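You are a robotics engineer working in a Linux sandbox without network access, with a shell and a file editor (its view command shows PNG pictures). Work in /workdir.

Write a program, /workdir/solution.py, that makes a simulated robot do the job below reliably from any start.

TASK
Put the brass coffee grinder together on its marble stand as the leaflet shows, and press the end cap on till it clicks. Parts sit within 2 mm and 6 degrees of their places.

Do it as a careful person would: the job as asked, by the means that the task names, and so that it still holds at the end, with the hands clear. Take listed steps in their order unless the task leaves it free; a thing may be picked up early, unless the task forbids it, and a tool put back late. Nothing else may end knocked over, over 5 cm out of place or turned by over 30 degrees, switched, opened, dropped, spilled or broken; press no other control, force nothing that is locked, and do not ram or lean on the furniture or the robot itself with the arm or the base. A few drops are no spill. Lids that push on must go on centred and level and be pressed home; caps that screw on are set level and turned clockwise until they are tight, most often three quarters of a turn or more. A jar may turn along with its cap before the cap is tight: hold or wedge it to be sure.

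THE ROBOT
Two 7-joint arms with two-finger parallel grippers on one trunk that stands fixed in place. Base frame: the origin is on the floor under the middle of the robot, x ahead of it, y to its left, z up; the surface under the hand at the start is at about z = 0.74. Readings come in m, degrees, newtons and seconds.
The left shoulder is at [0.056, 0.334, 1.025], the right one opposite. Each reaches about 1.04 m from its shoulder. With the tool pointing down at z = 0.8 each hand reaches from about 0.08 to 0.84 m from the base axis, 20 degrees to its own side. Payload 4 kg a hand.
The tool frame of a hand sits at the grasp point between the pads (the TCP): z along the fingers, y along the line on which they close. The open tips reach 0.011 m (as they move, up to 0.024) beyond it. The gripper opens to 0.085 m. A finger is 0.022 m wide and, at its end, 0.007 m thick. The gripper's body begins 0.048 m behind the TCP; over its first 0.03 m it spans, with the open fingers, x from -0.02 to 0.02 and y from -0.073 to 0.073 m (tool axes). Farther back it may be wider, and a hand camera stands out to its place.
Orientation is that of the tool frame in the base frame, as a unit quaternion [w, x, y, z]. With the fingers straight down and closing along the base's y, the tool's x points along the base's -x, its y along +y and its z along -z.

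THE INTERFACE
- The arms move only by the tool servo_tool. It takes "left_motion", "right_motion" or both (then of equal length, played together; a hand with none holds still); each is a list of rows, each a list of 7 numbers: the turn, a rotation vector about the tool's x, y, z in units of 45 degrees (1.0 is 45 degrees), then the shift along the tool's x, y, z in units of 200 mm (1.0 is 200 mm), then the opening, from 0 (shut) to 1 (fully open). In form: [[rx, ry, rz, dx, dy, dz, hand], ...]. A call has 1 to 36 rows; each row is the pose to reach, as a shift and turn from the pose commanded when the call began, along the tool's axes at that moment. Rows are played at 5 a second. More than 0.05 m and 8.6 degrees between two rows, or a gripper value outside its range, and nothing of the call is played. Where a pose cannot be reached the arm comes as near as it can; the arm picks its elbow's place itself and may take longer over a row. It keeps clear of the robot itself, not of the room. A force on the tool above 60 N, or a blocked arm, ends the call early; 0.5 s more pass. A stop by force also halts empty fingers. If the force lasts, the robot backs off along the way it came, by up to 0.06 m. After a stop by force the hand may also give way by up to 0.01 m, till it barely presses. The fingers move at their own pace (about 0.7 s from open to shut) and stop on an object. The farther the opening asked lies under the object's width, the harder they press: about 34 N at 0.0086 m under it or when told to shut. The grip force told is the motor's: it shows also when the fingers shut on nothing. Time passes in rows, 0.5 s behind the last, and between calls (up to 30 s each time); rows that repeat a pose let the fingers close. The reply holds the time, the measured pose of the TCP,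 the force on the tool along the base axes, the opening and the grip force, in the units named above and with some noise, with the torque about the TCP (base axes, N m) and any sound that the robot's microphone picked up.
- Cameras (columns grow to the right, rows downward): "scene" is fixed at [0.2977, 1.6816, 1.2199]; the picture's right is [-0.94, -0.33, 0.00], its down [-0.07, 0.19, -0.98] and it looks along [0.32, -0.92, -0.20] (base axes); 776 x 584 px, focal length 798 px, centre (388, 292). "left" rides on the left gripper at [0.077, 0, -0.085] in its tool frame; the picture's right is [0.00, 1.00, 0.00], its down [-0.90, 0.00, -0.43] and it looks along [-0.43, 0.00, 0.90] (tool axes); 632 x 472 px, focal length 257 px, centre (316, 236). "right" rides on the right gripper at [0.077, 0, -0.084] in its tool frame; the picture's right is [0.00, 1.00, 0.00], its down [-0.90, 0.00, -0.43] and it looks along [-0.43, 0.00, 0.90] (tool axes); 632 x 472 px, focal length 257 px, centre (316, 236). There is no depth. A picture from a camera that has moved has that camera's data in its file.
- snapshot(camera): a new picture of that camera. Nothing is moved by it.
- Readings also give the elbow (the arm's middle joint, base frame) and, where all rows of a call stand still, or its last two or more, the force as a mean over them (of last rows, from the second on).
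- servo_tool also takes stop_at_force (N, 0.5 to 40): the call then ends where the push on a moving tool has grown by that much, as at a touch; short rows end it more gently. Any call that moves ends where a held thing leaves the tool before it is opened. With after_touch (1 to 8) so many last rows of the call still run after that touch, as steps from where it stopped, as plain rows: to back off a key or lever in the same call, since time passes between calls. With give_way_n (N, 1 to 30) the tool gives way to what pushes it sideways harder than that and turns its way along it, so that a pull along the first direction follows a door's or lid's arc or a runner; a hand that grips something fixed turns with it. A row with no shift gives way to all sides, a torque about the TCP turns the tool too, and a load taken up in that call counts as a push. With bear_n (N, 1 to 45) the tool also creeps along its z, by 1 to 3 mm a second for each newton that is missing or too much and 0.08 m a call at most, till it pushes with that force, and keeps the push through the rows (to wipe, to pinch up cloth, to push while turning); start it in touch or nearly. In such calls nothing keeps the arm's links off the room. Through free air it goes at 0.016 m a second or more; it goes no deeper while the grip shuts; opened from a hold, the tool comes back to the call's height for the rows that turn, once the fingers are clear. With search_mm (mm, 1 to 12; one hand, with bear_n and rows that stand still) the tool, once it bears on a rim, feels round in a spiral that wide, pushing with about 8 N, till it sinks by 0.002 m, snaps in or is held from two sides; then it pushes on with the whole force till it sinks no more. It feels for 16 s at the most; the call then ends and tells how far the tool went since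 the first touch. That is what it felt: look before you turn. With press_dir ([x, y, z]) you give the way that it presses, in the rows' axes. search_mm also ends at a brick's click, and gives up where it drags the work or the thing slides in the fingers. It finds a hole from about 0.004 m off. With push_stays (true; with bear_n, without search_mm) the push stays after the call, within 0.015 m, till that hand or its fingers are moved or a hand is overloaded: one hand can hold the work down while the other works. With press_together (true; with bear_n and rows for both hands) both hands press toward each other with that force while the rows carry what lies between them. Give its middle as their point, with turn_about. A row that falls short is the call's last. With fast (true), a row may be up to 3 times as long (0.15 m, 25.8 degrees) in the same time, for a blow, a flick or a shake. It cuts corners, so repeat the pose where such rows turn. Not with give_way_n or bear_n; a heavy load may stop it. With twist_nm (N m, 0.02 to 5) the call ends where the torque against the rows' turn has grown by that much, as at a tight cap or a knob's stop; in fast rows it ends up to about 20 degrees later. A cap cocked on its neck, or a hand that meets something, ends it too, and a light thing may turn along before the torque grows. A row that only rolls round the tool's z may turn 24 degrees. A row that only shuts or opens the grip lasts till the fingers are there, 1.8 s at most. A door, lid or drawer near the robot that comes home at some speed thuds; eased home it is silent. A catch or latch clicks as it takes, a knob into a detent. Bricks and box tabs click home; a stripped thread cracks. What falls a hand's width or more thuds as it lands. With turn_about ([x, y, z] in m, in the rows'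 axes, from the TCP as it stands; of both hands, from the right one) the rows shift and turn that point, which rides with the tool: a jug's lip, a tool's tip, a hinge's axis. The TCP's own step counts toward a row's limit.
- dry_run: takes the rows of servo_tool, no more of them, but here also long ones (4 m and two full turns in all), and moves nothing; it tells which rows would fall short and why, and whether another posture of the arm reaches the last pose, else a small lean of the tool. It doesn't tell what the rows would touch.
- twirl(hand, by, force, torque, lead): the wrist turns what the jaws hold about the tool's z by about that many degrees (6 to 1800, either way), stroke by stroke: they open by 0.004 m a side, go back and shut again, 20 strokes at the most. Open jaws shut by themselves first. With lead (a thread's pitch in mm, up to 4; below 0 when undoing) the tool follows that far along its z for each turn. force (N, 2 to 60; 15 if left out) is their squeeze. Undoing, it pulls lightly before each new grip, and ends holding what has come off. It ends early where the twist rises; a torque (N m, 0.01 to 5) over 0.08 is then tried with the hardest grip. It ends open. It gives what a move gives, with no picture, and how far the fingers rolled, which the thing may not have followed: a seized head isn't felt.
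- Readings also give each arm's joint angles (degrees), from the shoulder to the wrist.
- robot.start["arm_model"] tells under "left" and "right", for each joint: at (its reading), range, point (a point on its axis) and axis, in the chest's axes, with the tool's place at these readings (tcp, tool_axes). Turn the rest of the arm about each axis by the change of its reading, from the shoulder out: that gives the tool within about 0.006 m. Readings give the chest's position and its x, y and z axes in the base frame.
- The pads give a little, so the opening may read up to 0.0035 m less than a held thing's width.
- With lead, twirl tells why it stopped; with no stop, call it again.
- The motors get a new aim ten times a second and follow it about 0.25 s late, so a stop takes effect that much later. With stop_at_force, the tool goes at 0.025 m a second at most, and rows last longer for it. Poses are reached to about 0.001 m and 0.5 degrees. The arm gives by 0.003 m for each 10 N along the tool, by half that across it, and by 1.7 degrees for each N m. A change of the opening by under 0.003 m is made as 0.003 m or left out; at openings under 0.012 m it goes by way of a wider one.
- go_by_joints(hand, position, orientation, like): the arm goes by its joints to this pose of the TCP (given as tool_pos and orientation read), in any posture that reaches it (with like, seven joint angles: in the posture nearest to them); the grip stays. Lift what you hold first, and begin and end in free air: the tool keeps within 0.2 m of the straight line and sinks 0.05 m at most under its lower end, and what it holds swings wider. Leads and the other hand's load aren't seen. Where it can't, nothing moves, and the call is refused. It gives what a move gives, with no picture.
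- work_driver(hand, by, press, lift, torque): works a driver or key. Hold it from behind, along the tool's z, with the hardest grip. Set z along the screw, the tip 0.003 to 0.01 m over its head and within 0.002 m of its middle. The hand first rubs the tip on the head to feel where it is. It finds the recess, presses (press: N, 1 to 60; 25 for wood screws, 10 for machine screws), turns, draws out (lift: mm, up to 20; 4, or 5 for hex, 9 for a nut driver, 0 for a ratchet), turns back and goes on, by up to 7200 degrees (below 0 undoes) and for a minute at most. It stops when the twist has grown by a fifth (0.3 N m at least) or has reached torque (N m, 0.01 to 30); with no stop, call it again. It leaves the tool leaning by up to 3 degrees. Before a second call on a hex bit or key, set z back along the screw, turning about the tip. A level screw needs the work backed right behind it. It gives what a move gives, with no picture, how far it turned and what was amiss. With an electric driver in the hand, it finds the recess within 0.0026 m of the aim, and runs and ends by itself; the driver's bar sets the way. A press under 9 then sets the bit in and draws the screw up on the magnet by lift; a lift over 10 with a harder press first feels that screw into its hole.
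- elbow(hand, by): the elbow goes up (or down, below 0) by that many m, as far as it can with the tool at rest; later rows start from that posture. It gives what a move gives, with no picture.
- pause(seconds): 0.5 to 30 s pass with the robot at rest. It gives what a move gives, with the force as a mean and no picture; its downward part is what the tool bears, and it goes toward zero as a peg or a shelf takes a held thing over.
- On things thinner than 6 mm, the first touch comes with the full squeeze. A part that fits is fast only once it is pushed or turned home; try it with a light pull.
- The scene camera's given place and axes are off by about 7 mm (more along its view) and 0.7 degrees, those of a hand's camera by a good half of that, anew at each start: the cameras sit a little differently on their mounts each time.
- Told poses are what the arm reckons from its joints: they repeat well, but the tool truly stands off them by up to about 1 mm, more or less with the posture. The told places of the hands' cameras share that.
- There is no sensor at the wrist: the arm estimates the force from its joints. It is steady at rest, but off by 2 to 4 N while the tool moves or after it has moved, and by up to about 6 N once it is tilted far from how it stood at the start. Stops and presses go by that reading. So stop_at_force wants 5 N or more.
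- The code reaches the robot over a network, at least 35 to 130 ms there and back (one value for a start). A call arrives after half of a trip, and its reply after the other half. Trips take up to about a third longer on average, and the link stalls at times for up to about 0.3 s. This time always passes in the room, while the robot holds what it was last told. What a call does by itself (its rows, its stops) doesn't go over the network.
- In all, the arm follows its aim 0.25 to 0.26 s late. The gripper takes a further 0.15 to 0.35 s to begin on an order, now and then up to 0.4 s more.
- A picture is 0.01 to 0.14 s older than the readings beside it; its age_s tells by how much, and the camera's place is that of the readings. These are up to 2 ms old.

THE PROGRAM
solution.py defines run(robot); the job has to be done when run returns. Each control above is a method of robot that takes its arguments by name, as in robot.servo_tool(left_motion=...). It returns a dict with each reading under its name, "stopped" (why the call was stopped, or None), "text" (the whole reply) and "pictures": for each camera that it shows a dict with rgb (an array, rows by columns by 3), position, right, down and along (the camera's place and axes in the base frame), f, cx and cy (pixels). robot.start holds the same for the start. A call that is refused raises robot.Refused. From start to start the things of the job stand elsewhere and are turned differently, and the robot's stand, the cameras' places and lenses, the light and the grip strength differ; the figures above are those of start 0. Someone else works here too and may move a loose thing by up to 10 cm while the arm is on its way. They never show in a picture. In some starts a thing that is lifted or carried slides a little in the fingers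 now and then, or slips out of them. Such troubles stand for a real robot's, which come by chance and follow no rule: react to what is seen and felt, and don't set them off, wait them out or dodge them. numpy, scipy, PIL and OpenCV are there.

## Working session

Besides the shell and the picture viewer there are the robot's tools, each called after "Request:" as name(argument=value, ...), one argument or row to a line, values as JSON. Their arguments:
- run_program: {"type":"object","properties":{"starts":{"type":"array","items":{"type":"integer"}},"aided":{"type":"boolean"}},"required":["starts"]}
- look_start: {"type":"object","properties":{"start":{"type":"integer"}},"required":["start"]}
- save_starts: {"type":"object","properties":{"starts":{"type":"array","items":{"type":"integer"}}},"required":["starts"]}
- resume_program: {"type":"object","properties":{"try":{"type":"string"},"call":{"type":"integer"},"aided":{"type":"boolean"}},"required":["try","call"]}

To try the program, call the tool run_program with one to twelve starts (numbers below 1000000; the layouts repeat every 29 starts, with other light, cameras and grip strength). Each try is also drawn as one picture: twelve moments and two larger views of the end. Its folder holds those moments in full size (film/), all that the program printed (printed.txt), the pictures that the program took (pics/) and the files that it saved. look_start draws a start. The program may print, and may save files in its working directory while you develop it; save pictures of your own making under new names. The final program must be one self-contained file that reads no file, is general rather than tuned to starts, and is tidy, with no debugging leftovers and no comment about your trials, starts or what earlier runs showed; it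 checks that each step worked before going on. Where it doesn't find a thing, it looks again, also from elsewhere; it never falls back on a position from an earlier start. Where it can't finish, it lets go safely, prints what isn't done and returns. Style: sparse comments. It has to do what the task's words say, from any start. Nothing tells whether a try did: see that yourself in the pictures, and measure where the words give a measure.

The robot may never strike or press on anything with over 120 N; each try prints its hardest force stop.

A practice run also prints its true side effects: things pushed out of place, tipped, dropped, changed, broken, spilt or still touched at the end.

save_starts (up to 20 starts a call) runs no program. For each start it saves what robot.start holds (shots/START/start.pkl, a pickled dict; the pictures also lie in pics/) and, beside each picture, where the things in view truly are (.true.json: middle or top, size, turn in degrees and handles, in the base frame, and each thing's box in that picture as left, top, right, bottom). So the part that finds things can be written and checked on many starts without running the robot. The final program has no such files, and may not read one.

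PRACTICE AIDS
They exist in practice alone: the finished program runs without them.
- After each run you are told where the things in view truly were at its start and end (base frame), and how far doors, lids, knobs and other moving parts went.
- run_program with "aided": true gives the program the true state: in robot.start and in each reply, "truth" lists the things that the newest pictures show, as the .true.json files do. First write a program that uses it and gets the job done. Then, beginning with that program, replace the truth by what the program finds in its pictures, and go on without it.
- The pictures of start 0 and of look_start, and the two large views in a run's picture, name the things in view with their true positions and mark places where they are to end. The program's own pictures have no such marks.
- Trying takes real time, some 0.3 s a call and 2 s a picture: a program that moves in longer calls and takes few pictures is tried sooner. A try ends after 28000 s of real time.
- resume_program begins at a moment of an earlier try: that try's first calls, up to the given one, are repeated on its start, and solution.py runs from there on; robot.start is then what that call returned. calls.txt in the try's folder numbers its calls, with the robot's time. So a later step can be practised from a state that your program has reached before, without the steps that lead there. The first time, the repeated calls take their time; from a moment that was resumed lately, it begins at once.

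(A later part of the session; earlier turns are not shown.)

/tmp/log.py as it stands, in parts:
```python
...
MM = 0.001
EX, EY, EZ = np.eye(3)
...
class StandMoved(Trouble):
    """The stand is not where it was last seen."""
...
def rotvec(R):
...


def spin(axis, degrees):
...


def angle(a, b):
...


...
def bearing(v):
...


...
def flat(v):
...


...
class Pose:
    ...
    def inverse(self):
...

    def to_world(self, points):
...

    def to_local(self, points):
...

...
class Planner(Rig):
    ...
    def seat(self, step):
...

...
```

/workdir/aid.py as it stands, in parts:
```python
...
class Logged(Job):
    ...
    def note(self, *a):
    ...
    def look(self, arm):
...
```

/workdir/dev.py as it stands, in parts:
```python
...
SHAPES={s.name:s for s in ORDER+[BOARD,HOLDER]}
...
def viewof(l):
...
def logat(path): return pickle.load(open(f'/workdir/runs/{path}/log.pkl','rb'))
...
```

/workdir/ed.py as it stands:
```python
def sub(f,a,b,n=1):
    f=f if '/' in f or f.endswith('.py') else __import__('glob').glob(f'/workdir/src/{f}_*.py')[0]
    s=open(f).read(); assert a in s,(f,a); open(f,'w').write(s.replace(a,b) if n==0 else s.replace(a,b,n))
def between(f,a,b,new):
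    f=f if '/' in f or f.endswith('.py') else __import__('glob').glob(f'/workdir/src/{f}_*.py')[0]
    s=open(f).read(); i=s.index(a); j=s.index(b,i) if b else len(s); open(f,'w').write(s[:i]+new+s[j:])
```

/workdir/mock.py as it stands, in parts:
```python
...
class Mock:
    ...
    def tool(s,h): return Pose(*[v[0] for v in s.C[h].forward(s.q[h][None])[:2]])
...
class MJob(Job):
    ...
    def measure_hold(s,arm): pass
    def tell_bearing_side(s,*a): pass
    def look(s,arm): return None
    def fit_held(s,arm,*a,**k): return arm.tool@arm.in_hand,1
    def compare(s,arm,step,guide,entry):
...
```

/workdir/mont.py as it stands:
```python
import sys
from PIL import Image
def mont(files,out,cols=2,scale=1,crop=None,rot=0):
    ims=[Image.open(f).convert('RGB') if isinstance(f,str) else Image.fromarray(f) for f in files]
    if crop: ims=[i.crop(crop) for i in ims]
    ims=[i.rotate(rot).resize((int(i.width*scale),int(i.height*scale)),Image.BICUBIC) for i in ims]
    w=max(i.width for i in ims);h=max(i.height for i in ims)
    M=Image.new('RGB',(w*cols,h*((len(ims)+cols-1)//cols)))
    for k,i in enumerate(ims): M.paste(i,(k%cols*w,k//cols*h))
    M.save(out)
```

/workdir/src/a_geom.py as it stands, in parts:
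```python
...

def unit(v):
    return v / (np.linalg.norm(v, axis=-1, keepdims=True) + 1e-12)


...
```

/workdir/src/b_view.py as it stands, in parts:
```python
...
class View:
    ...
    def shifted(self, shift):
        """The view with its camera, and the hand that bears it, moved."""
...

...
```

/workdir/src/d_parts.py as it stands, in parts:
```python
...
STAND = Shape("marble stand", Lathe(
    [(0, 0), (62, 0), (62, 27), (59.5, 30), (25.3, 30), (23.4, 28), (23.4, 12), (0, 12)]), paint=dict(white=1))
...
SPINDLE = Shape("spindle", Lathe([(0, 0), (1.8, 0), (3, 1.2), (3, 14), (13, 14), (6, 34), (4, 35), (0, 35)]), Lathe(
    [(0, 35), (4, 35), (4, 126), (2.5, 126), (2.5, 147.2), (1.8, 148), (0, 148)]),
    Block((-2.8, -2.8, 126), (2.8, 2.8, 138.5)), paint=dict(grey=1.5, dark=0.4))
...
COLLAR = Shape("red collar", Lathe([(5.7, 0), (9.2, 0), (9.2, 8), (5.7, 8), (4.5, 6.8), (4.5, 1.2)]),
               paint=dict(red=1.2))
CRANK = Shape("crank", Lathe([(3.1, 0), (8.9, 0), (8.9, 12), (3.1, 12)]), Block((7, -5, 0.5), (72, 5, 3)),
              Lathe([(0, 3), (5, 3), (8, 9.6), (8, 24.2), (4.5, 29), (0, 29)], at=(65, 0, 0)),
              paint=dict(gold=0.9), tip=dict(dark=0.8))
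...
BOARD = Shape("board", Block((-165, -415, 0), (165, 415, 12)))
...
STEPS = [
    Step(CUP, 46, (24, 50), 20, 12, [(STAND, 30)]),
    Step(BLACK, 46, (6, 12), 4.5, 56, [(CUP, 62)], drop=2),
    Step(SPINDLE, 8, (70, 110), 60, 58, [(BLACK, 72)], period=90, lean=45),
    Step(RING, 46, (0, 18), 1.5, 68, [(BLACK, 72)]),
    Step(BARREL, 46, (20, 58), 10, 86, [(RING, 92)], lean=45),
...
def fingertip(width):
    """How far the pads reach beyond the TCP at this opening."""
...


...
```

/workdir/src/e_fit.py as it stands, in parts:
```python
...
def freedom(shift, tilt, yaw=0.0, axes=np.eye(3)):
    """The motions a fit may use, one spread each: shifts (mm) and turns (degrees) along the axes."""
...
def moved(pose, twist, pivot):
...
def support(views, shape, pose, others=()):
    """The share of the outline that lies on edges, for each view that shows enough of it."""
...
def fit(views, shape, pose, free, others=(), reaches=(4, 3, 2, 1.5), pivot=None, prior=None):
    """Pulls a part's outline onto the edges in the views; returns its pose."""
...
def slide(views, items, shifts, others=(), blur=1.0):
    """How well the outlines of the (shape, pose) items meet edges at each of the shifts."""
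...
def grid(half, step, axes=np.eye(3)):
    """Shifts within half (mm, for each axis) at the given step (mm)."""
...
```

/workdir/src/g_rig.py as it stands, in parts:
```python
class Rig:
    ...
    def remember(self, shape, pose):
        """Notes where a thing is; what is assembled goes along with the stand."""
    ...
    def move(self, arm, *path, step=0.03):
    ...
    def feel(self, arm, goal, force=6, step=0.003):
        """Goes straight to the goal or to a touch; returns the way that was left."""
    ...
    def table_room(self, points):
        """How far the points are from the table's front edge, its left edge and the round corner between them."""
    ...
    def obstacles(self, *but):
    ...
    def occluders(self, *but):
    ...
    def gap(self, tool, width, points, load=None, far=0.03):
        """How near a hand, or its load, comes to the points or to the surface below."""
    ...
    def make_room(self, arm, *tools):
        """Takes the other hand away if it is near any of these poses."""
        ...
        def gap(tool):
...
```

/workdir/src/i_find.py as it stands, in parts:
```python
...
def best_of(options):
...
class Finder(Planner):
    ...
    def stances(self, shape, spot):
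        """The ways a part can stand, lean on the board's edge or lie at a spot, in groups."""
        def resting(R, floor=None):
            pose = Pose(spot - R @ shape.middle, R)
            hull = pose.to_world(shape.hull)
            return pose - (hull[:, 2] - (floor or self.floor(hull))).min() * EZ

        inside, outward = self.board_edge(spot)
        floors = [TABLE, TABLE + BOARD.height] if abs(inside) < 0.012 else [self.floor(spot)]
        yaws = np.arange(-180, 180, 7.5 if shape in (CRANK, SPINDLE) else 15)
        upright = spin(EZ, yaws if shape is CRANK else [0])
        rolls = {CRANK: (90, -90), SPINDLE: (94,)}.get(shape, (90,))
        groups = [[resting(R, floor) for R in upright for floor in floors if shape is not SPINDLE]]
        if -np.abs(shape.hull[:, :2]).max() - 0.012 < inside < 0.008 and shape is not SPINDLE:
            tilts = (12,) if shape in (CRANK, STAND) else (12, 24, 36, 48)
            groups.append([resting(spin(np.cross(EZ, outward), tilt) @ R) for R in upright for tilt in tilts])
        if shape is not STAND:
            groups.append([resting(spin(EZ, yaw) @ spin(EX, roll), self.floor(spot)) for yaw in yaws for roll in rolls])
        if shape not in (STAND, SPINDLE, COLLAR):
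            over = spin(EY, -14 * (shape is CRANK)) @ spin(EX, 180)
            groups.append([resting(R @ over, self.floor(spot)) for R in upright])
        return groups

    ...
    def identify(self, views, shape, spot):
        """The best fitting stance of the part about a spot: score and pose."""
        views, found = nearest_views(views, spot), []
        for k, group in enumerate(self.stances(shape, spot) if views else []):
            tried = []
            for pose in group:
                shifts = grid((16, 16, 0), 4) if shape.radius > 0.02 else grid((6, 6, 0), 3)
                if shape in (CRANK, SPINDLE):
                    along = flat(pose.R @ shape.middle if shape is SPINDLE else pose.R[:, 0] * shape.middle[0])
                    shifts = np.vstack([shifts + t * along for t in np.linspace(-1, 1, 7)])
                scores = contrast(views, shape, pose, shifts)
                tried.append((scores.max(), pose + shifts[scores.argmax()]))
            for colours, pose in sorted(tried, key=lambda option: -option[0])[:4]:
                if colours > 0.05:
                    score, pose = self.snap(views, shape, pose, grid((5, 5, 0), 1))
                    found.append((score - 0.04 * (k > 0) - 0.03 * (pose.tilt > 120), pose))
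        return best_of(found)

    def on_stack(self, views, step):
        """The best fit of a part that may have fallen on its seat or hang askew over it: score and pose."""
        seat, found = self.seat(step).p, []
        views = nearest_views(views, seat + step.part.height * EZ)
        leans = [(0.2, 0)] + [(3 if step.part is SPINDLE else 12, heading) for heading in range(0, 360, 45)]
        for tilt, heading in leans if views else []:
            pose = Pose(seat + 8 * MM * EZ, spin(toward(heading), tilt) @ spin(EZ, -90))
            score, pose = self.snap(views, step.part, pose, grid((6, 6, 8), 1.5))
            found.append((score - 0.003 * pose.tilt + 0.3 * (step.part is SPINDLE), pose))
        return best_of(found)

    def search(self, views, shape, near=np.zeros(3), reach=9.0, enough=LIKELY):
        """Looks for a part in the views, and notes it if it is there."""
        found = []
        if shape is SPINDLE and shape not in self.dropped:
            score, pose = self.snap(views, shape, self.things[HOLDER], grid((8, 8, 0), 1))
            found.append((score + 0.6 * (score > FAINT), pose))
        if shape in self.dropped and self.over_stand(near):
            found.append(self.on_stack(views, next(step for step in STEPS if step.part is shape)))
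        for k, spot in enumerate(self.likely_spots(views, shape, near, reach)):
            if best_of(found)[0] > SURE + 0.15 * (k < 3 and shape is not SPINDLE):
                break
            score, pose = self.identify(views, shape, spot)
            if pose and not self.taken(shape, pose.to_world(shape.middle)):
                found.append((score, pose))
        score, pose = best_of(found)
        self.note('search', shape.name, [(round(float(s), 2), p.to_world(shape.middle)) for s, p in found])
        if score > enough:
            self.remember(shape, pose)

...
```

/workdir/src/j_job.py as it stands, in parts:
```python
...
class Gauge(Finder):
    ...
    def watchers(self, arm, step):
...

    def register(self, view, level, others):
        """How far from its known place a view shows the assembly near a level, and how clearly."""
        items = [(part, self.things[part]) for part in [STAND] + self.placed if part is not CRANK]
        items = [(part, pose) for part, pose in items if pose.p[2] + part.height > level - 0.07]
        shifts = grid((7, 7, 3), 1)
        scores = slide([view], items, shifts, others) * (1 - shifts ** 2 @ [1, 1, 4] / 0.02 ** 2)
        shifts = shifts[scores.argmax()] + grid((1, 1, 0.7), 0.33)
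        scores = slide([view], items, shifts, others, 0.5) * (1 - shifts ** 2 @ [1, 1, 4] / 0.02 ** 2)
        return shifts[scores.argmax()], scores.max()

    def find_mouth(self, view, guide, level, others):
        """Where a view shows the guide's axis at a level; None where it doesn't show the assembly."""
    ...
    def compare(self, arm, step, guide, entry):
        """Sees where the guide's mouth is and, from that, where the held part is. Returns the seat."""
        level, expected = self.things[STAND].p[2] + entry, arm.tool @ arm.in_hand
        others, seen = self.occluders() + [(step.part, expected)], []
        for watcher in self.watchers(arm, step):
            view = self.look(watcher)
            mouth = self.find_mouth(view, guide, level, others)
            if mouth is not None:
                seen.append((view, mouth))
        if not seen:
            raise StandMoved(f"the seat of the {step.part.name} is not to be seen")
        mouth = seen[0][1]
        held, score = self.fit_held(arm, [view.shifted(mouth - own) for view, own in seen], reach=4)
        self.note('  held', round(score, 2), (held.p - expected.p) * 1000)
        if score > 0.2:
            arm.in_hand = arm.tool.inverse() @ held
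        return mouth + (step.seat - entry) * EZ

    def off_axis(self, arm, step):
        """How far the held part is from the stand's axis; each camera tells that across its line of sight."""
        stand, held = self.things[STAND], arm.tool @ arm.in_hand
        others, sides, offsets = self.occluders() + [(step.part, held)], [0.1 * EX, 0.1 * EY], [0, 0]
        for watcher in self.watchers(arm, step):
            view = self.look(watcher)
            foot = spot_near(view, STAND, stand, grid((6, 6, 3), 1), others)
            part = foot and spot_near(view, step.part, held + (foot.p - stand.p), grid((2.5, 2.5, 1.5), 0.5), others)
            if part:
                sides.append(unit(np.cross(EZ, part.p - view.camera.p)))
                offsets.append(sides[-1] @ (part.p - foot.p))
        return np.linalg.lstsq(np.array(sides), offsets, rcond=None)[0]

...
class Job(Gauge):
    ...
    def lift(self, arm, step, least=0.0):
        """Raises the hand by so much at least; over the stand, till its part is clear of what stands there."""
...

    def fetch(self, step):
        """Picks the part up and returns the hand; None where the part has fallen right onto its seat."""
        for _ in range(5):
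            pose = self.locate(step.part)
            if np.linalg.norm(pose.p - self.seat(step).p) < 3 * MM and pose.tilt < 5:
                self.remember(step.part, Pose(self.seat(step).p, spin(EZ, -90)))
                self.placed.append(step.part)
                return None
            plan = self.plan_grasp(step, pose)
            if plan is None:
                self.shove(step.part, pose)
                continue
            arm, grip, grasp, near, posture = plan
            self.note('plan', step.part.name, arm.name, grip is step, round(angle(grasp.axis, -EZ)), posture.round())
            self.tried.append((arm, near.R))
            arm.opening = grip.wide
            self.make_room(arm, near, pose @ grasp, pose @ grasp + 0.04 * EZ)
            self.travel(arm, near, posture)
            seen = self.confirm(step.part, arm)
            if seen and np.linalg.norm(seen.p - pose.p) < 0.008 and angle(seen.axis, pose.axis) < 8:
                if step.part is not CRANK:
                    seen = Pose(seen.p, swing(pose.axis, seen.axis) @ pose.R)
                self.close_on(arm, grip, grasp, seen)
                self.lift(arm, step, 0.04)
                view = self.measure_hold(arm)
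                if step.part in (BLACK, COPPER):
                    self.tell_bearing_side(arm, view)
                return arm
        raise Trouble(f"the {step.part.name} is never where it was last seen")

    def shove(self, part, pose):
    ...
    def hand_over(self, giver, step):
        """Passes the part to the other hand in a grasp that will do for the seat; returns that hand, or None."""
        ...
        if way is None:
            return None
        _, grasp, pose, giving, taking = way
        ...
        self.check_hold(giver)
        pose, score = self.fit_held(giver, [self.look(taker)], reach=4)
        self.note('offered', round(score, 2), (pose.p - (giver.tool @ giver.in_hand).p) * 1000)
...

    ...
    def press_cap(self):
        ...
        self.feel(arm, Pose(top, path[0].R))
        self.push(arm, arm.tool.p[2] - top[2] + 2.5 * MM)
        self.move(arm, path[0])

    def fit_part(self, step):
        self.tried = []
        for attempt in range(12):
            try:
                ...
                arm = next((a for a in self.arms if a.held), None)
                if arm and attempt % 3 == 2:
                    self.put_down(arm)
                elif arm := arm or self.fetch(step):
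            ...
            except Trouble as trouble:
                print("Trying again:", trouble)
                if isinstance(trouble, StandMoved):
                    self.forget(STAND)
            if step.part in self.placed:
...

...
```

```bash
cd /workdir && export OMP_NUM_THREADS=1 && cp -r src src_036 && python - <<'E'
from ed import *
sub('a','''def unit(v):''','''class Slid(Trouble):
    """The part no longer sits well between the fingers."""


def unit(v):''')
between('j','    def fit_held(','    def tell_bearing_side(','''    def fit_held(self, arm, views, reach, in_hand=None):
        """The held part's score and pose; it can have slid, or turned between the pads."""
        in_hand = in_hand or arm.in_hand
        part, axes, others, expected = arm.held.part, arm.tool.R, self.occluders(), arm.tool @ in_hand
        pivot = in_hand.to_local(EZ * 0.015)
        free = np.vstack([freedom([2, 0.5, 2], [1, 5], 1, axes), freedom(0, 0, 6 * (part is CRANK), expected.R)])
        shifts, options = grid((reach, 0, reach), 0.6, axes), []
        for degrees in (0, -3, 3, -6, 6, -11, 11, -17, 17)[:5 if reach < 5 else None]:
            turned = moved(expected, np.r_[0, 0, 0, np.radians(degrees) * axes[:, 1]], expected.to_world(pivot))
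            scores = slide(views, [(part, turned)], shifts, others) * (1 - 0.006 * abs(degrees))
            scores *= 1 - 0.03 * np.linalg.norm(shifts, axis=1) / MM
            options.append((scores.max(), turned + shifts[scores.argmax()]))
        pose = fit(views, part, best_of(options)[1], free, others, (2.5, 2, 1.5), pivot, expected)
        return max(support(views, part, pose, others), default=0), pose

    def measure_hold(self, arm):
        """Sees how the part sits in the hand; where it isn't as it was, tries every place along it."""
        view, grip = self.look(arm), arm.held
        score, pose = self.fit_held(arm, [view], reach=8)
        self.note('hold', round(score, 2), (pose.p - (arm.tool @ arm.in_hand).p) @ arm.tool.R * 1000, np.degrees(rotvec(pose.R @ (arm.tool @ arm.in_hand).R.T)) @ arm.tool.R)
        if score < 0.38:
            pads = (fingertip(grip.width) - 0.009) * EZ
            holds = [Pose(pads - R @ (grip.at + z * EZ), R) for z in np.arange(0.002, grip.part.height, 0.009)
                     for R in spin(EY, [0, -28, 28]) @ arm.in_hand.R]
            better, far = best_of([self.fit_held(arm, [view], 8, hold) for hold in holds])
            self.note('  wide', round(better, 2), (far.p - (arm.tool @ arm.in_hand).p) * 1000, angle(far.axis, (arm.tool @ arm.in_hand).axis))
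            if better > score + 0.07:
                arm.in_hand = arm.tool.inverse() @ far
            if better > score + 0.07 or grip.part not in self.dropped:
                raise Slid(f"the {grip.part.name} has slid in the fingers")
        if score > 0.25:
            arm.in_hand = arm.tool.inverse() @ pose
        return view

''')
sub('j','''    def register(self, view, level, others):
        """How far from its known place a view shows the assembly near a level, and how clearly."""
        items = [(part, self.things[part]) for part in [STAND] + self.placed if part is not CRANK]
        items = [(part, pose) for part, pose in items if pose.p[2] + part.height > level - 0.07]
''','''    def assembly(self):
        return [(part, self.things[part]) for part in [STAND] + self.placed if part is not CRANK]

    def watch(self, arm, step):
        """Pictures of the seat, and whether they show the assembly; notes it if that has been moved a little."""
        views, shifts = [self.look(watcher) for watcher in self.watchers(arm, step)], grid((24, 24, 0), 1.5)
        scores = slide(views, self.assembly(), shifts, self.occluders() + [(step.part, arm.tool @ arm.in_hand)], 1.5)
        shift, seen = shifts[scores.argmax()], scores.max() > 0.15
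        self.note('  watch', round(scores.max(), 2), shift * 1000)
        if seen and np.linalg.norm(shift) > 3.5 * MM:
            self.remember(STAND, self.things[STAND] + shift)
        return views, seen

    def register(self, view, level, others):
        """How far from its known place a view shows the assembly near a level, and how clearly."""
        items = [(part, pose) for part, pose in self.assembly() if pose.p[2] + part.height > level - 0.07]
''')
between('j','        level, expected = self.things[STAND].p[2] + entry','        return mouth + (step.seat','''        views, level, expected = self.watch(arm, step)[0], self.things[STAND].p[2] + entry, arm.tool @ arm.in_hand
        others = self.occluders() + [(step.part, expected)]
        seen = [(view, own) for view in views if (own := self.find_mouth(view, guide, level, others)) is not None]
        if not seen:
            raise StandMoved(f"the seat of the {step.part.name} is not to be seen")
        mouth = seen[0][1]
        score, held = self.fit_held(arm, [view.shifted(mouth - own) for view, own in seen], reach=4)
        self.note('  held', round(score, 2), (held.p - expected.p) * 1000)
        if score > 0.3:
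            arm.in_hand = arm.tool.inverse() @ held
        else:
            self.measure_hold(arm)
''')
sub('j','''        stand, held = self.things[STAND], arm.tool @ arm.in_hand
        others, sides, offsets = self.occluders() + [(step.part, held)], [0.1 * EX, 0.1 * EY], [0, 0]
        for watcher in self.watchers(arm, step):
            view = self.look(watcher)
''','''        views, stand, held = self.watch(arm, step)[0], self.things[STAND], arm.tool @ arm.in_hand
        others, sides, offsets = self.occluders() + [(step.part, held)], [0.1 * EX, 0.1 * EY], [0, 0]
        for view in views:
''')
sub('j','''            if part:
                sides''','''            if part and np.linalg.norm(flat(part.p - foot.p)) < 4 * MM:
                sides''')
sub('j','pose, score = self.fit_held(giver,','score, pose = self.fit_held(giver,')
sub('j','''        self.measure_hold(arm)
        self.feel(arm, pose @ arm.in_hand.inverse())
''','''        with contextlib.suppress(Slid):
            self.measure_hold(arm)
        self.feel(arm, pose @ arm.in_hand.inverse())
''')
sub('j','''        self.measure_hold(arm)
        self.move(arm, (seated + (clear + 0.005) * EZ) @ arm.in_hand.inverse())
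''','''        self.measure_hold(arm)
        if not self.watch(arm, step)[1]:
            raise StandMoved("the stand is not where it was")
        seated = Pose(self.seat(step).p, seated.R)
        self.move(arm, (seated + (clear + 0.005) * EZ) @ arm.in_hand.inverse())
''')
sub('j','arm.tool.p[2] - top[2] + 2.5 * MM','arm.tool.p[2] - top[2] + 4 * MM')
sub('j','''        self.tried = []
        for attempt in range(12):''','''        self.tried, slid = [], False
        for attempt in range(12):''')
sub('j','''                if arm and attempt % 3 == 2:
''','''                if arm and (slid or attempt % 3 == 2):
                    slid = False
''')
sub('j','''                print("Trying again:", trouble)
''','''                print("Trying again:", trouble)
                slid = isinstance(trouble, Slid)
''')
sub('j','''                self.lift(arm, step, 0.04)
''','''                self.lift(arm, step, 0.04)
                self.bring_in(arm)
''')
sub('j','''    def fetch(self, step):
''','''    def bring_in(self, arm):
        """Takes a part that lay near the table's edge well over the table."""
        way = 0.1 - self.table_room(arm.tool.p)
        goal = arm.tool + way * unit(flat(self.things[BOARD].p - arm.tool.p))
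        if way > 0.01 and self.gap(goal, arm.width, self.obstacles(), (arm.held.part, arm.in_hand)) > 0.02:
            self.make_room(arm, goal)
            self.move(arm, goal, step=0.02)

    def fetch(self, step):
''')
sub('i','for s, p in found])','for s, p in found if p])')
sub('i','''        if shape not in (STAND, SPINDLE, COLLAR):
''','''        if shape is SPINDLE and STAND in self.things and np.linalg.norm(spot - self.things[STAND].p) < 0.15:
            yaws = bearing(self.things[STAND].p - spot) + np.arange(-30, 31, 6)
            groups += [[resting(R @ spin(EY, tilt)) for R in spin(EZ, yaws) for tilt in tilts]
                       for tilts in ((80, 73), (64, 56, 48))]
        if shape not in (STAND, SPINDLE, COLLAR):
''')
E
grep -n "fit_held" src/*.py aid.py mock.py | cut -c1-150
cat > t57.py <<'E'
from dev import *
from types import SimpleNamespace as NS
def rig(e):
    j=Job.__new__(Job); j.things={SHAPES[n]:Pose(*q) for n,q in e['things'].items()}; j.placed=[SHAPES[n] for n in e['placed']]
    j.dropped=set(); j.last_seen={s:p.p for s,p in j.things.items()}; j.clutter=np.array([[2.,0,0]]); j.note=lambda *a: print('   ',*a); return j
L=logat('036_start4008')
ih=None
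for e in L:
    if e['n'] in (124,129):
        j=rig(e); name,_,ip,iR=e['held'][0]; arm=NS(name=name,tool=Pose(*e['hands'][name=='right'][:2]),in_hand=ih or Pose(ip,iR),held=STEPS[2]); j.look=lambda a:viewof(e)
        t=time.time()
        try: j.measure_hold(arm)
        except Slid as s: print(s)
        ih=arm.in_hand; p=arm.tool@arm.in_hand; tr=e['truth']['burr spindle']; print(time.time()-t,(p.to_world(SPINDLE.middle)-tr['centre'])*1000,p.tilt,tr['tilt'])
groups={}
for e in L:
    if 'overview' in e['tag'] and e['n']>156: groups.setdefault(0 if e['n']<=163 else 1 if e['n']<=177 else 2 if e['n']<=191 else 3 if e['n']<=207 else 4,[]).append(e)
views=[]
for k in range(3):
    views=views[-8:]+[viewof(e) for e in groups[k]]; j=rig(groups[k][-1]); j.dropped={SPINDLE}; near=j.things[STAND].p+0.06*EZ; j.last_seen[SPINDLE]=near
    j.note=lambda *a: print([(s,(p*1000).round().astype(int).tolist()) for s,p in a[2]])
    t=time.time(); j.search(views,SPINDLE,near,9.0 if k else 0.16,0.7); p=j.things.get(SPINDLE); print(k,time.time()-t,p and (p.to_world(SPINDLE.middle),p.tilt))
E
python t57.py
```

```text
src/j_job.py:35:    def fit_held(self, arm, views, reach, in_hand=None):
src/j_job.py:53:        score, pose = self.fit_held(arm, [view], reach=8)
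src/j_job.py:59:            better, far = best_of([self.fit_held(arm, [view], 8, hold) for hold in holds])
src/j_job.py:122:        score, held = self.fit_held(arm, [view.shifted(mouth - own) for view, own in seen], reach=4)
src/j_job.py:267:        score, pose = self.fit_held(giver, [self.look(taker)], reach=4)
mock.py:52:    def fit_held(s,arm,*a,**k): return arm.tool@arm.in_hand,1
    hold 0.29 [  6.3    0.07 -11.97] [-0.17 10.36  0.11]
      wide 0.66 [ -0.28   2.28 -39.22] 3.4891548729370765
the spindle has slid in the fingers
6.512108564376831 [-0.4  -5.64 -1.13] 3.417868223483586 0
    hold 0.51 [-18.63   0.08  24.9 ] [  0.   -13.95   0.05]
0.23764395713806152 [-0.62 -6.69  1.63] 20.555667667823155 25
[(0.54, [534, 40, 884]), (0.39, [542, -19, 802]), (0.14, [423, 65, 749]), (0.23, [545, -6, 796]), (0.22, [549, -21, 791]), (0.15, [423, 65, 748]), (0.24, [516, -28, 749]), (0.15, [520, 118, 750]), (0.36, [539, -18, 802]), (0.2, [568, 144, 762]), (0.2, [611, 84, 761]), (0.15, [589, 98, 761]), (0.13, [471, -8, 748]), (0.18, [581, 108, 764])]
0 11.038214206695557 None
[(0.54, [534, 40, 884]), (0.27, [799, -504, 751]), (0.52, [544, -15, 797]), (0.27, [737, -498, 749]), (0.16, [424, 71, 750]), (0.23, [521, -14, 791]), (0.15, [412, 216, 749]), (0.32, [875, 227, 748]), (0.12, [407, 338, 749]), (0.34, [855, 92, 750]), (0.13, [409, 295, 749]), (0.13, [412, 216, 749]), (0.15, [423, 94, 749]), (0.26, [873, 251, 749]), (0.13, [410, 300, 749])]
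1 12.484126091003418 None
[(0.51, [535, 38, 887]), (0.26, [735, -495, 751]), (0.29, [795, -575, 749]), (0.57, [544, -14, 797]), (0.23, [523, -18, 790]), (0.15, [404, 350, 750]), (0.32, [856, 80, 750]), (0.3, [872, 227, 752]), (0.18, [422, 70, 750]), (0.25, [847, 336, 760]), (0.27, [847, 335, 760]), (0.14, [422, 128, 750]), (0.29, [848, 104, 758]), (0.56, [544, -14, 797]), (0.14, [411, 262, 748])]
2 13.534008264541626 None
```

```bash
cd /workdir && export OMP_NUM_THREADS=1 && python - <<'E'
from ed import *
sub('i','''                    found.append((score - 0.04 * (k > 0) - 0.03 * (pose.tilt > 120), pose))
''','''                    score += 0.2 * (shape is SPINDLE and score > 0.45)  # it shows little colour
                    found.append((score - 0.04 * (k > 0) - 0.03 * (pose.tilt > 120), pose))
''')
sub('i','0.3 * (step.part is SPINDLE), pose))','0.3 * (step.part is SPINDLE and score > 0.33), pose))')
sub('mock.py','return arm.tool@arm.in_hand,1','return 1,arm.tool@arm.in_hand')
E
python t57.py | tail -6 | cut -c1-200; grep -h "search spindle" runs/02[0-4]_*/notes.txt | grep -v -E "\(1\.[0-9]+, \[[0-9]+, -?[0-9]+, 82[5-7]" | cut -c1-150 | head -20; cat mock.py; cat stress.txt
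```

```text
[(0.24, [534, 40, 884]), (0.39, [542, -19, 802]), (0.14, [423, 65, 749]), (0.23, [545, -6, 796]), (0.22, [549, -21, 791]), (0.15, [423, 65, 748]), (0.24, [516, -28, 749]), (0.15, [520, 118, 750]), (0.
0 11.08141040802002 None
[(0.24, [534, 40, 884]), (0.27, [799, -504, 751]), (0.72, [544, -15, 797]), (0.27, [737, -498, 749]), (0.16, [424, 71, 750]), (0.23, [521, -14, 791]), (0.15, [412, 216, 749]), (0.32, [875, 227, 748]),
1 12.005717754364014 (array([ 0.54, -0.01,  0.8 ]), 54.77935096010425)
[(0.21, [535, 38, 887]), (0.26, [735, -495, 751]), (0.29, [795, -575, 749]), (0.77, [544, -14, 797]), (0.23, [523, -18, 790]), (0.15, [404, 350, 750]), (0.32, [856, 80, 750]), (0.3, [872, 227, 752]), 
2 12.907395124435425 (array([ 0.54, -0.01,  0.8 ]), 55.660908415482126)
[108 167s] search spindle [(0.87, [671, -85, 826])]
[127 204s] search spindle [(0.18, [577, -235, 761]), (0.49, [609, -125, 762]), (0.49, [609, -125, 762]), (0.34, [629, -130, 764]), (0.16, [664, -45, 7
[141 225s] search spindle [(0.37, [776, -508, 751]), (0.32, [575, 53, 763]), (0.25, [710, 512, 749]), (0.17, [430, 483, 749]), (0.28, [843, -581, 749]
[155 250s] search spindle [(0.36, [776, -510, 751]), (0.3, [567, 38, 791]), (0.29, [781, -575, 751]), (0.17, [611, 538, 752]), (0.3, [847, -540, 748])
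[161 266s] search spindle [(0.36, [776, -510, 751]), (0.3, [561, 34, 791]), (0.29, [781, -575, 751]), (0.34, [575, 47, 761]), (0.3, [847, -540, 748]),
[165 276s] search spindle [(0.3, [577, -158, 761]), (0.47, [610, -124, 761]), (0.25, [636, -135, 762]), (0.15, [664, -44, 761])]
[179 296s] search spindle [(0.39, [777, -513, 750]), (0.18, [399, 389, 749]), (0.27, [708, 509, 751]), (0.29, [785, -578, 750]), (0.25, [711, 512, 751
[193 322s] search spindle [(0.38, [776, -513, 750]), (0.34, [618, 20, 790]), (0.32, [842, -582, 749]), (0.17, [612, 537, 751]), (0.29, [955, -97, 747]
[199 337s] search spindle [(0.38, [776, -513, 750]), (0.3, [560, 34, 791]), (0.32, [842, -582, 749]), (0.27, [676, 540, 754]), (0.29, [955, -97, 747])
[203 347s] search spindle [(0.22, [576, -235, 760]), (0.47, [610, -125, 762]), (0.3, [642, -133, 762]), (0.15, [664, -44, 762])]
[217 366s] search spindle [(0.39, [776, -514, 751]), (0.27, [714, 509, 750]), (0.16, [376, 461, 750]), (0.29, [843, -580, 750]), (0.26, [847, -544, 74
[231 392s] search spindle [(0.37, [777, -513, 750]), (0.29, [573, 41, 791]), (0.3, [844, -576, 748]), (0.15, [610, -390, 751]), (0.16, [612, 537, 751]
[237 407s] search spindle [(0.37, [777, -513, 750]), (0.31, [560, 34, 791]), (0.3, [844, -576, 748]), (0.15, [610, -390, 751]), (0.26, [675, 539, 754]
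[241 417s] search spindle [(0.24, [576, -230, 760]), (0.5, [610, -125, 762]), (0.3, [643, -133, 762]), (0.11, [706, -145, 764])]
[255 438s] search spindle [(0.36, [776, -506, 750]), (0.27, [711, 512, 751]), (0.26, [843, -576, 749]), (0.17, [376, 461, 748]), (0.27, [711, 512, 751
[269 464s] search spindle [(0.33, [775, -506, 751]), (0.31, [560, 34, 791]), (0.29, [784, -575, 750]), (0.17, [613, 536, 750]), (0.31, [567, -305, 762
[275 478s] search spindle [(0.33, [775, -506, 751]), (0.32, [560, 34, 791]), (0.29, [784, -575, 750]), (0.27, [672, 540, 755]), (0.31, [567, -305, 762
[279 489s] search spindle [(0.22, [576, -232, 761]), (0.48, [610, -125, 761]), (0.3, [642, -133, 763]), (0.1, [701, -79, 764]), (0.14, [704, -2, 762])
[293 508s] search spindle [(0.38, [776, -510, 751]), (0.32, [575, 53, 763]), (0.23, [716, 509, 749]), (0.28, [842, -582, 750]), (0.27, [708, 509, 750]
[307 535s] search spindle [(0.35, [776, -513, 750]), (0.31, [566, 38, 790]), (0.3, [783, -575, 751]), (0.17, [610, 537, 751]), (0.31, [953, -85, 749])
"""kinematics-only stand-in for the robot, to test the planning"""
from dev import *
from tab import truth
import traceback
class Mock:
    class Refused(Exception): pass
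    def __init__(s,st):
        s.start=st; s.C={h:Chain(st,h) for h in ('left','right')}; s.q={h:np.array(st[h+'_joint angles']) for h in s.C}
        s.w={h:0.085 for h in s.C}; s.t=0; s.n=0; s.job=None; s.near=1; s.out=[]
    def tool(s,h): return Pose(*[v[0] for v in s.C[h].forward(s.q[h][None])[:2]])
    def reply(s,**k):
        r=dict(stopped=None,text='',clock=s.t,**k); s.n+=1
        for h in s.C:
            T=s.tool(h); x,y,z,w=Rotation.from_matrix(T.R).as_quat()
            r.update({h+'_tool_pos':T.p,h+'_orientation':[w,x,y,z],h+'_joint angles':s.q[h],h+'_grip_width':s.w[h],h+'_contact_force':[0,0,0]})
        a,b=s.job.arms; d=np.linalg.norm(a.links(s.q['left']).reshape(-1,1,3)-b.links(s.q['right']).reshape(-1,3),axis=2).min(); s.near=min(s.near,d)
        return r
    def servo_tool(s,**k):
        h='left' if 'left_motion' in k else 'right'; rows=np.array(k[h+'_motion']); assert len(rows)<=36
        T=s.tool(h); s.t+=0.2*len(rows)+0.5; extra={}
        for r in rows:
            g=T@Pose(r[3:6]*0.2,turn(np.radians(r[:3]*45))); q,ok=s.C[h].refine(g.p[None],g.R[None],s.q[h][None],60)
            if not ok[0] or (q[0]<s.C[h].limits[:,0]).any() or (q[0]>s.C[h].limits[:,1]).any(): extra={h+' hand out of reach':1}; break
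            s.q[h]=q[0]
        s.w[h]=max(rows[-1,6]*0.085,s.job.want if rows[-1,6]==0 else 0)
        return s.reply(**extra)
    def go_by_joints(s,hand,position,orientation,like):
        s.t+=1.5+np.abs(np.array(like)-s.q[hand]).max()/20; s.q[hand]=np.array(like); return s.reply()
    def dry_run(s,**k): return dict(text='')
    def pause(s,seconds): s.t+=seconds; return s.reply()
def tpose(t,sh,rng):
    c=np.array(t['centre']); R=spin(EZ,t['yaw'] if sh in (CRANK,SPINDLE) else 0); mid=np.array([0.032*(sh is CRANK),0,sh.height/2])
    if t['tilt']>60: R=spin(EZ,rng.uniform(0,360) if sh is not CRANK else t['yaw'])@spin(EX,90)
    elif t['tilt']>1: R=(spin(EY,-t['tilt']) if c[0]<0.6 else spin(EX,t['tilt']))@R
    else: c[2]=t['foot_top_z'][0]+sh.height/2
    return Pose(c-R@mid,R)
class MJob(Job):
    want=0; verbose=False
    def note(s,*a):
        if a[0]=='plan': s.robot.out.append(f"{a[1][:4]}:{a[2][0]}{'' if a[3] else '*'}{a[4]:.0f}{'^' if a[5][6]>60 else ''}")
        if a[0]=='handover': s.robot.out.append(f'H{a[2]}')
        if s.verbose: print(f'[{s.robot.t:.0f}]',*a)
    def survey(s):
        for a in s.arms: s.park(a)
        for k,v in s.real.items(): s.remember(k,v)
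    def locate(s,sh):
        return s.things.setdefault(sh,s.real[sh])
    def confirm(s,sh,arm): return s.things[sh]
    def measure_hold(s,arm): pass
    def tell_bearing_side(s,*a): pass
    def look(s,arm): return None
    def fit_held(s,arm,*a,**k): return 1,arm.tool@arm.in_hand
    def compare(s,arm,step,guide,entry):
        if len(s.watchers(arm,step))<2: s.robot.out.append('NOWATCH')
        return s.seat(step).p
    def inspect(s,arm,step): return 0,0,0
    def close_on(s,arm,step,*a): s.want=step.width-MM; super().close_on(arm,step,*a)
    def push(s,arm,depth): s.clicked=True
    def park(s,arm): s.robot.out.append('P'+arm.name[0]); super().park(arm)
    def drag_stand(s,a,b): s.robot.out.append('drag%.0f'%((b-a.p)[0]*1000)); super().drag_stand(a,b)
def trial(n,seed=0,shuffle=0,verbose=False,tweak=None):
    rng=np.random.default_rng(seed*100+n); T=truth(n); R=Mock(start(n)); J=MJob(R); R.job=J; J.verbose=verbose
    J.real={sh:tpose(T[k],sh,rng) for k,sh in NAMES.items()}
    sp=J.real[SPINDLE].p; J.real[BOARD]=Pose([sp[0]+0.015,sp[1]+0.16,TABLE]); J.real[HOLDER]=Pose([sp[0],sp[1],0.752])
    for sh in rng.choice([s for s in ORDER if s not in (SPINDLE,STAND)],shuffle,replace=False):
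        J.things=J.real
        for _ in range(50):
            p=J.real[sh]+toward(rng.uniform(0,360))*rng.uniform(0.04,0.1)
            if p.tilt>1: break
            h=p.to_world(sh.hull); fl=J.floor(h)
            if fl.min()==fl.max() and np.linalg.norm(J.obstacles(sh,BOARD)[::3,None,:2]-h[::9,:2],axis=2).min()>0.02:
                p.p[2]=fl[0]; J.real[sh]=p; break
        J.things={}
    if tweak: tweak(J,rng)
    t=time.time(); ok=True
    try: J.work()
    except Trouble as e: ok=False; R.out.append('FAIL '+str(e))
    print(n,'OK  ' if ok else 'FAIL',f'{R.t:.0f}s {R.n}c cpu {time.time()-t:.0f} near {R.near:.2f}',' '.join(R.out),flush=True)
if __name__=='__main__':
    for n in map(int,sys.argv[3:]): trial(n,int(sys.argv[1]),int(sys.argv[2]))
{(0.563, 0.083): {'cup': (3, 0, 0), 'spindle': (0, 0, 0), 'burr': (4, 90, 0), 'lid': (2, 90, 0)}, (0.531, 0.165): {'mids': ['black', 'barrel', 'lid'], 'skew': -12},
 (0.541, 0.161): {'mids': ['copper', 'crank'], 'end': (72, 60, 40)}, (0.665, 0.26): {'mids': ['spindle', 'end'], 'skew': -18, 'burr': (0, 0, 0)},
 (0.532, 0.252): {'barrel': (0, 0, 0), 'lid': (0, 0, 0), 'red': (0, 0, 0), 'skew': 12}, (0.553, 0.2): {'black': (0, 0, 0), 'copper': (0, 0, 0), 'end': (0, 0, 0), 'crank': (0,0,0)}}
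```

```bash
cd /workdir && ls && cat build.sh && wc -l src/*.py
```

```text
aid.py
base.py
build.sh
conc.pkl
conc2.pkl
conc3.pkl
dev.py
e1.py
e2.py
ed.py
ex1.py
ex2.py
ex3.py
grip.pkl
kin.py
learn_grip.py
m1.txt
m2.txt
meas.py
mock.py
mont.py
pics
refine.py
runs
shots
solution.py
src
src_036
start0
stress.txt
summ.py
t1.py
t10.py
t11.py
t12.py
t13.py
t14.py
t15.py
t16.py
t17.py
t18.py
t19.py
t2.py
t20.py
t21.py
t22.py
t23.py
t24.py
t25.py
t26.py
t27.py
t28.py
t29.py
t3.py
t30.py
t31.py
t32.py
t33.py
t34.py
t35.py
t36.py
t37.py
t38.py
t39.py
t4.py
t40.py
t41.py
t42.py
t43.py
t44.py
t45.py
t46.py
t47.py
t48.py
t49.py
t5.py
t50.py
t51.py
t52.py
t53.py
t54.py
t55.py
t56.py
t57.py
t6.py
t7.py
t8.py
t9.py
tab.py
#!/bin/bash
# build.sh [final|log|stress]
cd /workdir
python - "$@" <<'P'
import glob,sys,re
s='\n\n'.join(open(f).read().strip('\n')+'\n' for f in sorted(glob.glob('src/[a-z]_*.py')))
if sys.argv[1]!='final': s+=f"\n\nAIDED = {sys.argv[1]=='aided'}\n"+open('aid.py').read().replace('@STRESS@',open('stress.txt').read() if sys.argv[1]=='stress' else '{}')
else:
    s=s.replace("    def note(self, *a):\n        pass\n\n","")
    s=re.sub(r'(?m)^ *self\.note\(.*\n','',s); assert 'note(' not in s
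out=sys.argv[2] if len(sys.argv)>2 else 'solution.py'
open(out,'w').write(s); compile(s,out,'exec'); print(s.count('\n'),'lines')
P
   122 src/a_geom.py
   145 src/b_view.py
   154 src/c_shapes.py
   113 src/d_parts.py
   181 src/e_fit.py
   119 src/f_arm.py
   265 src/g_rig.py
   231 src/h_plan.py
   241 src/i_find.py
   559 src/j_job.py
  2130 total
```

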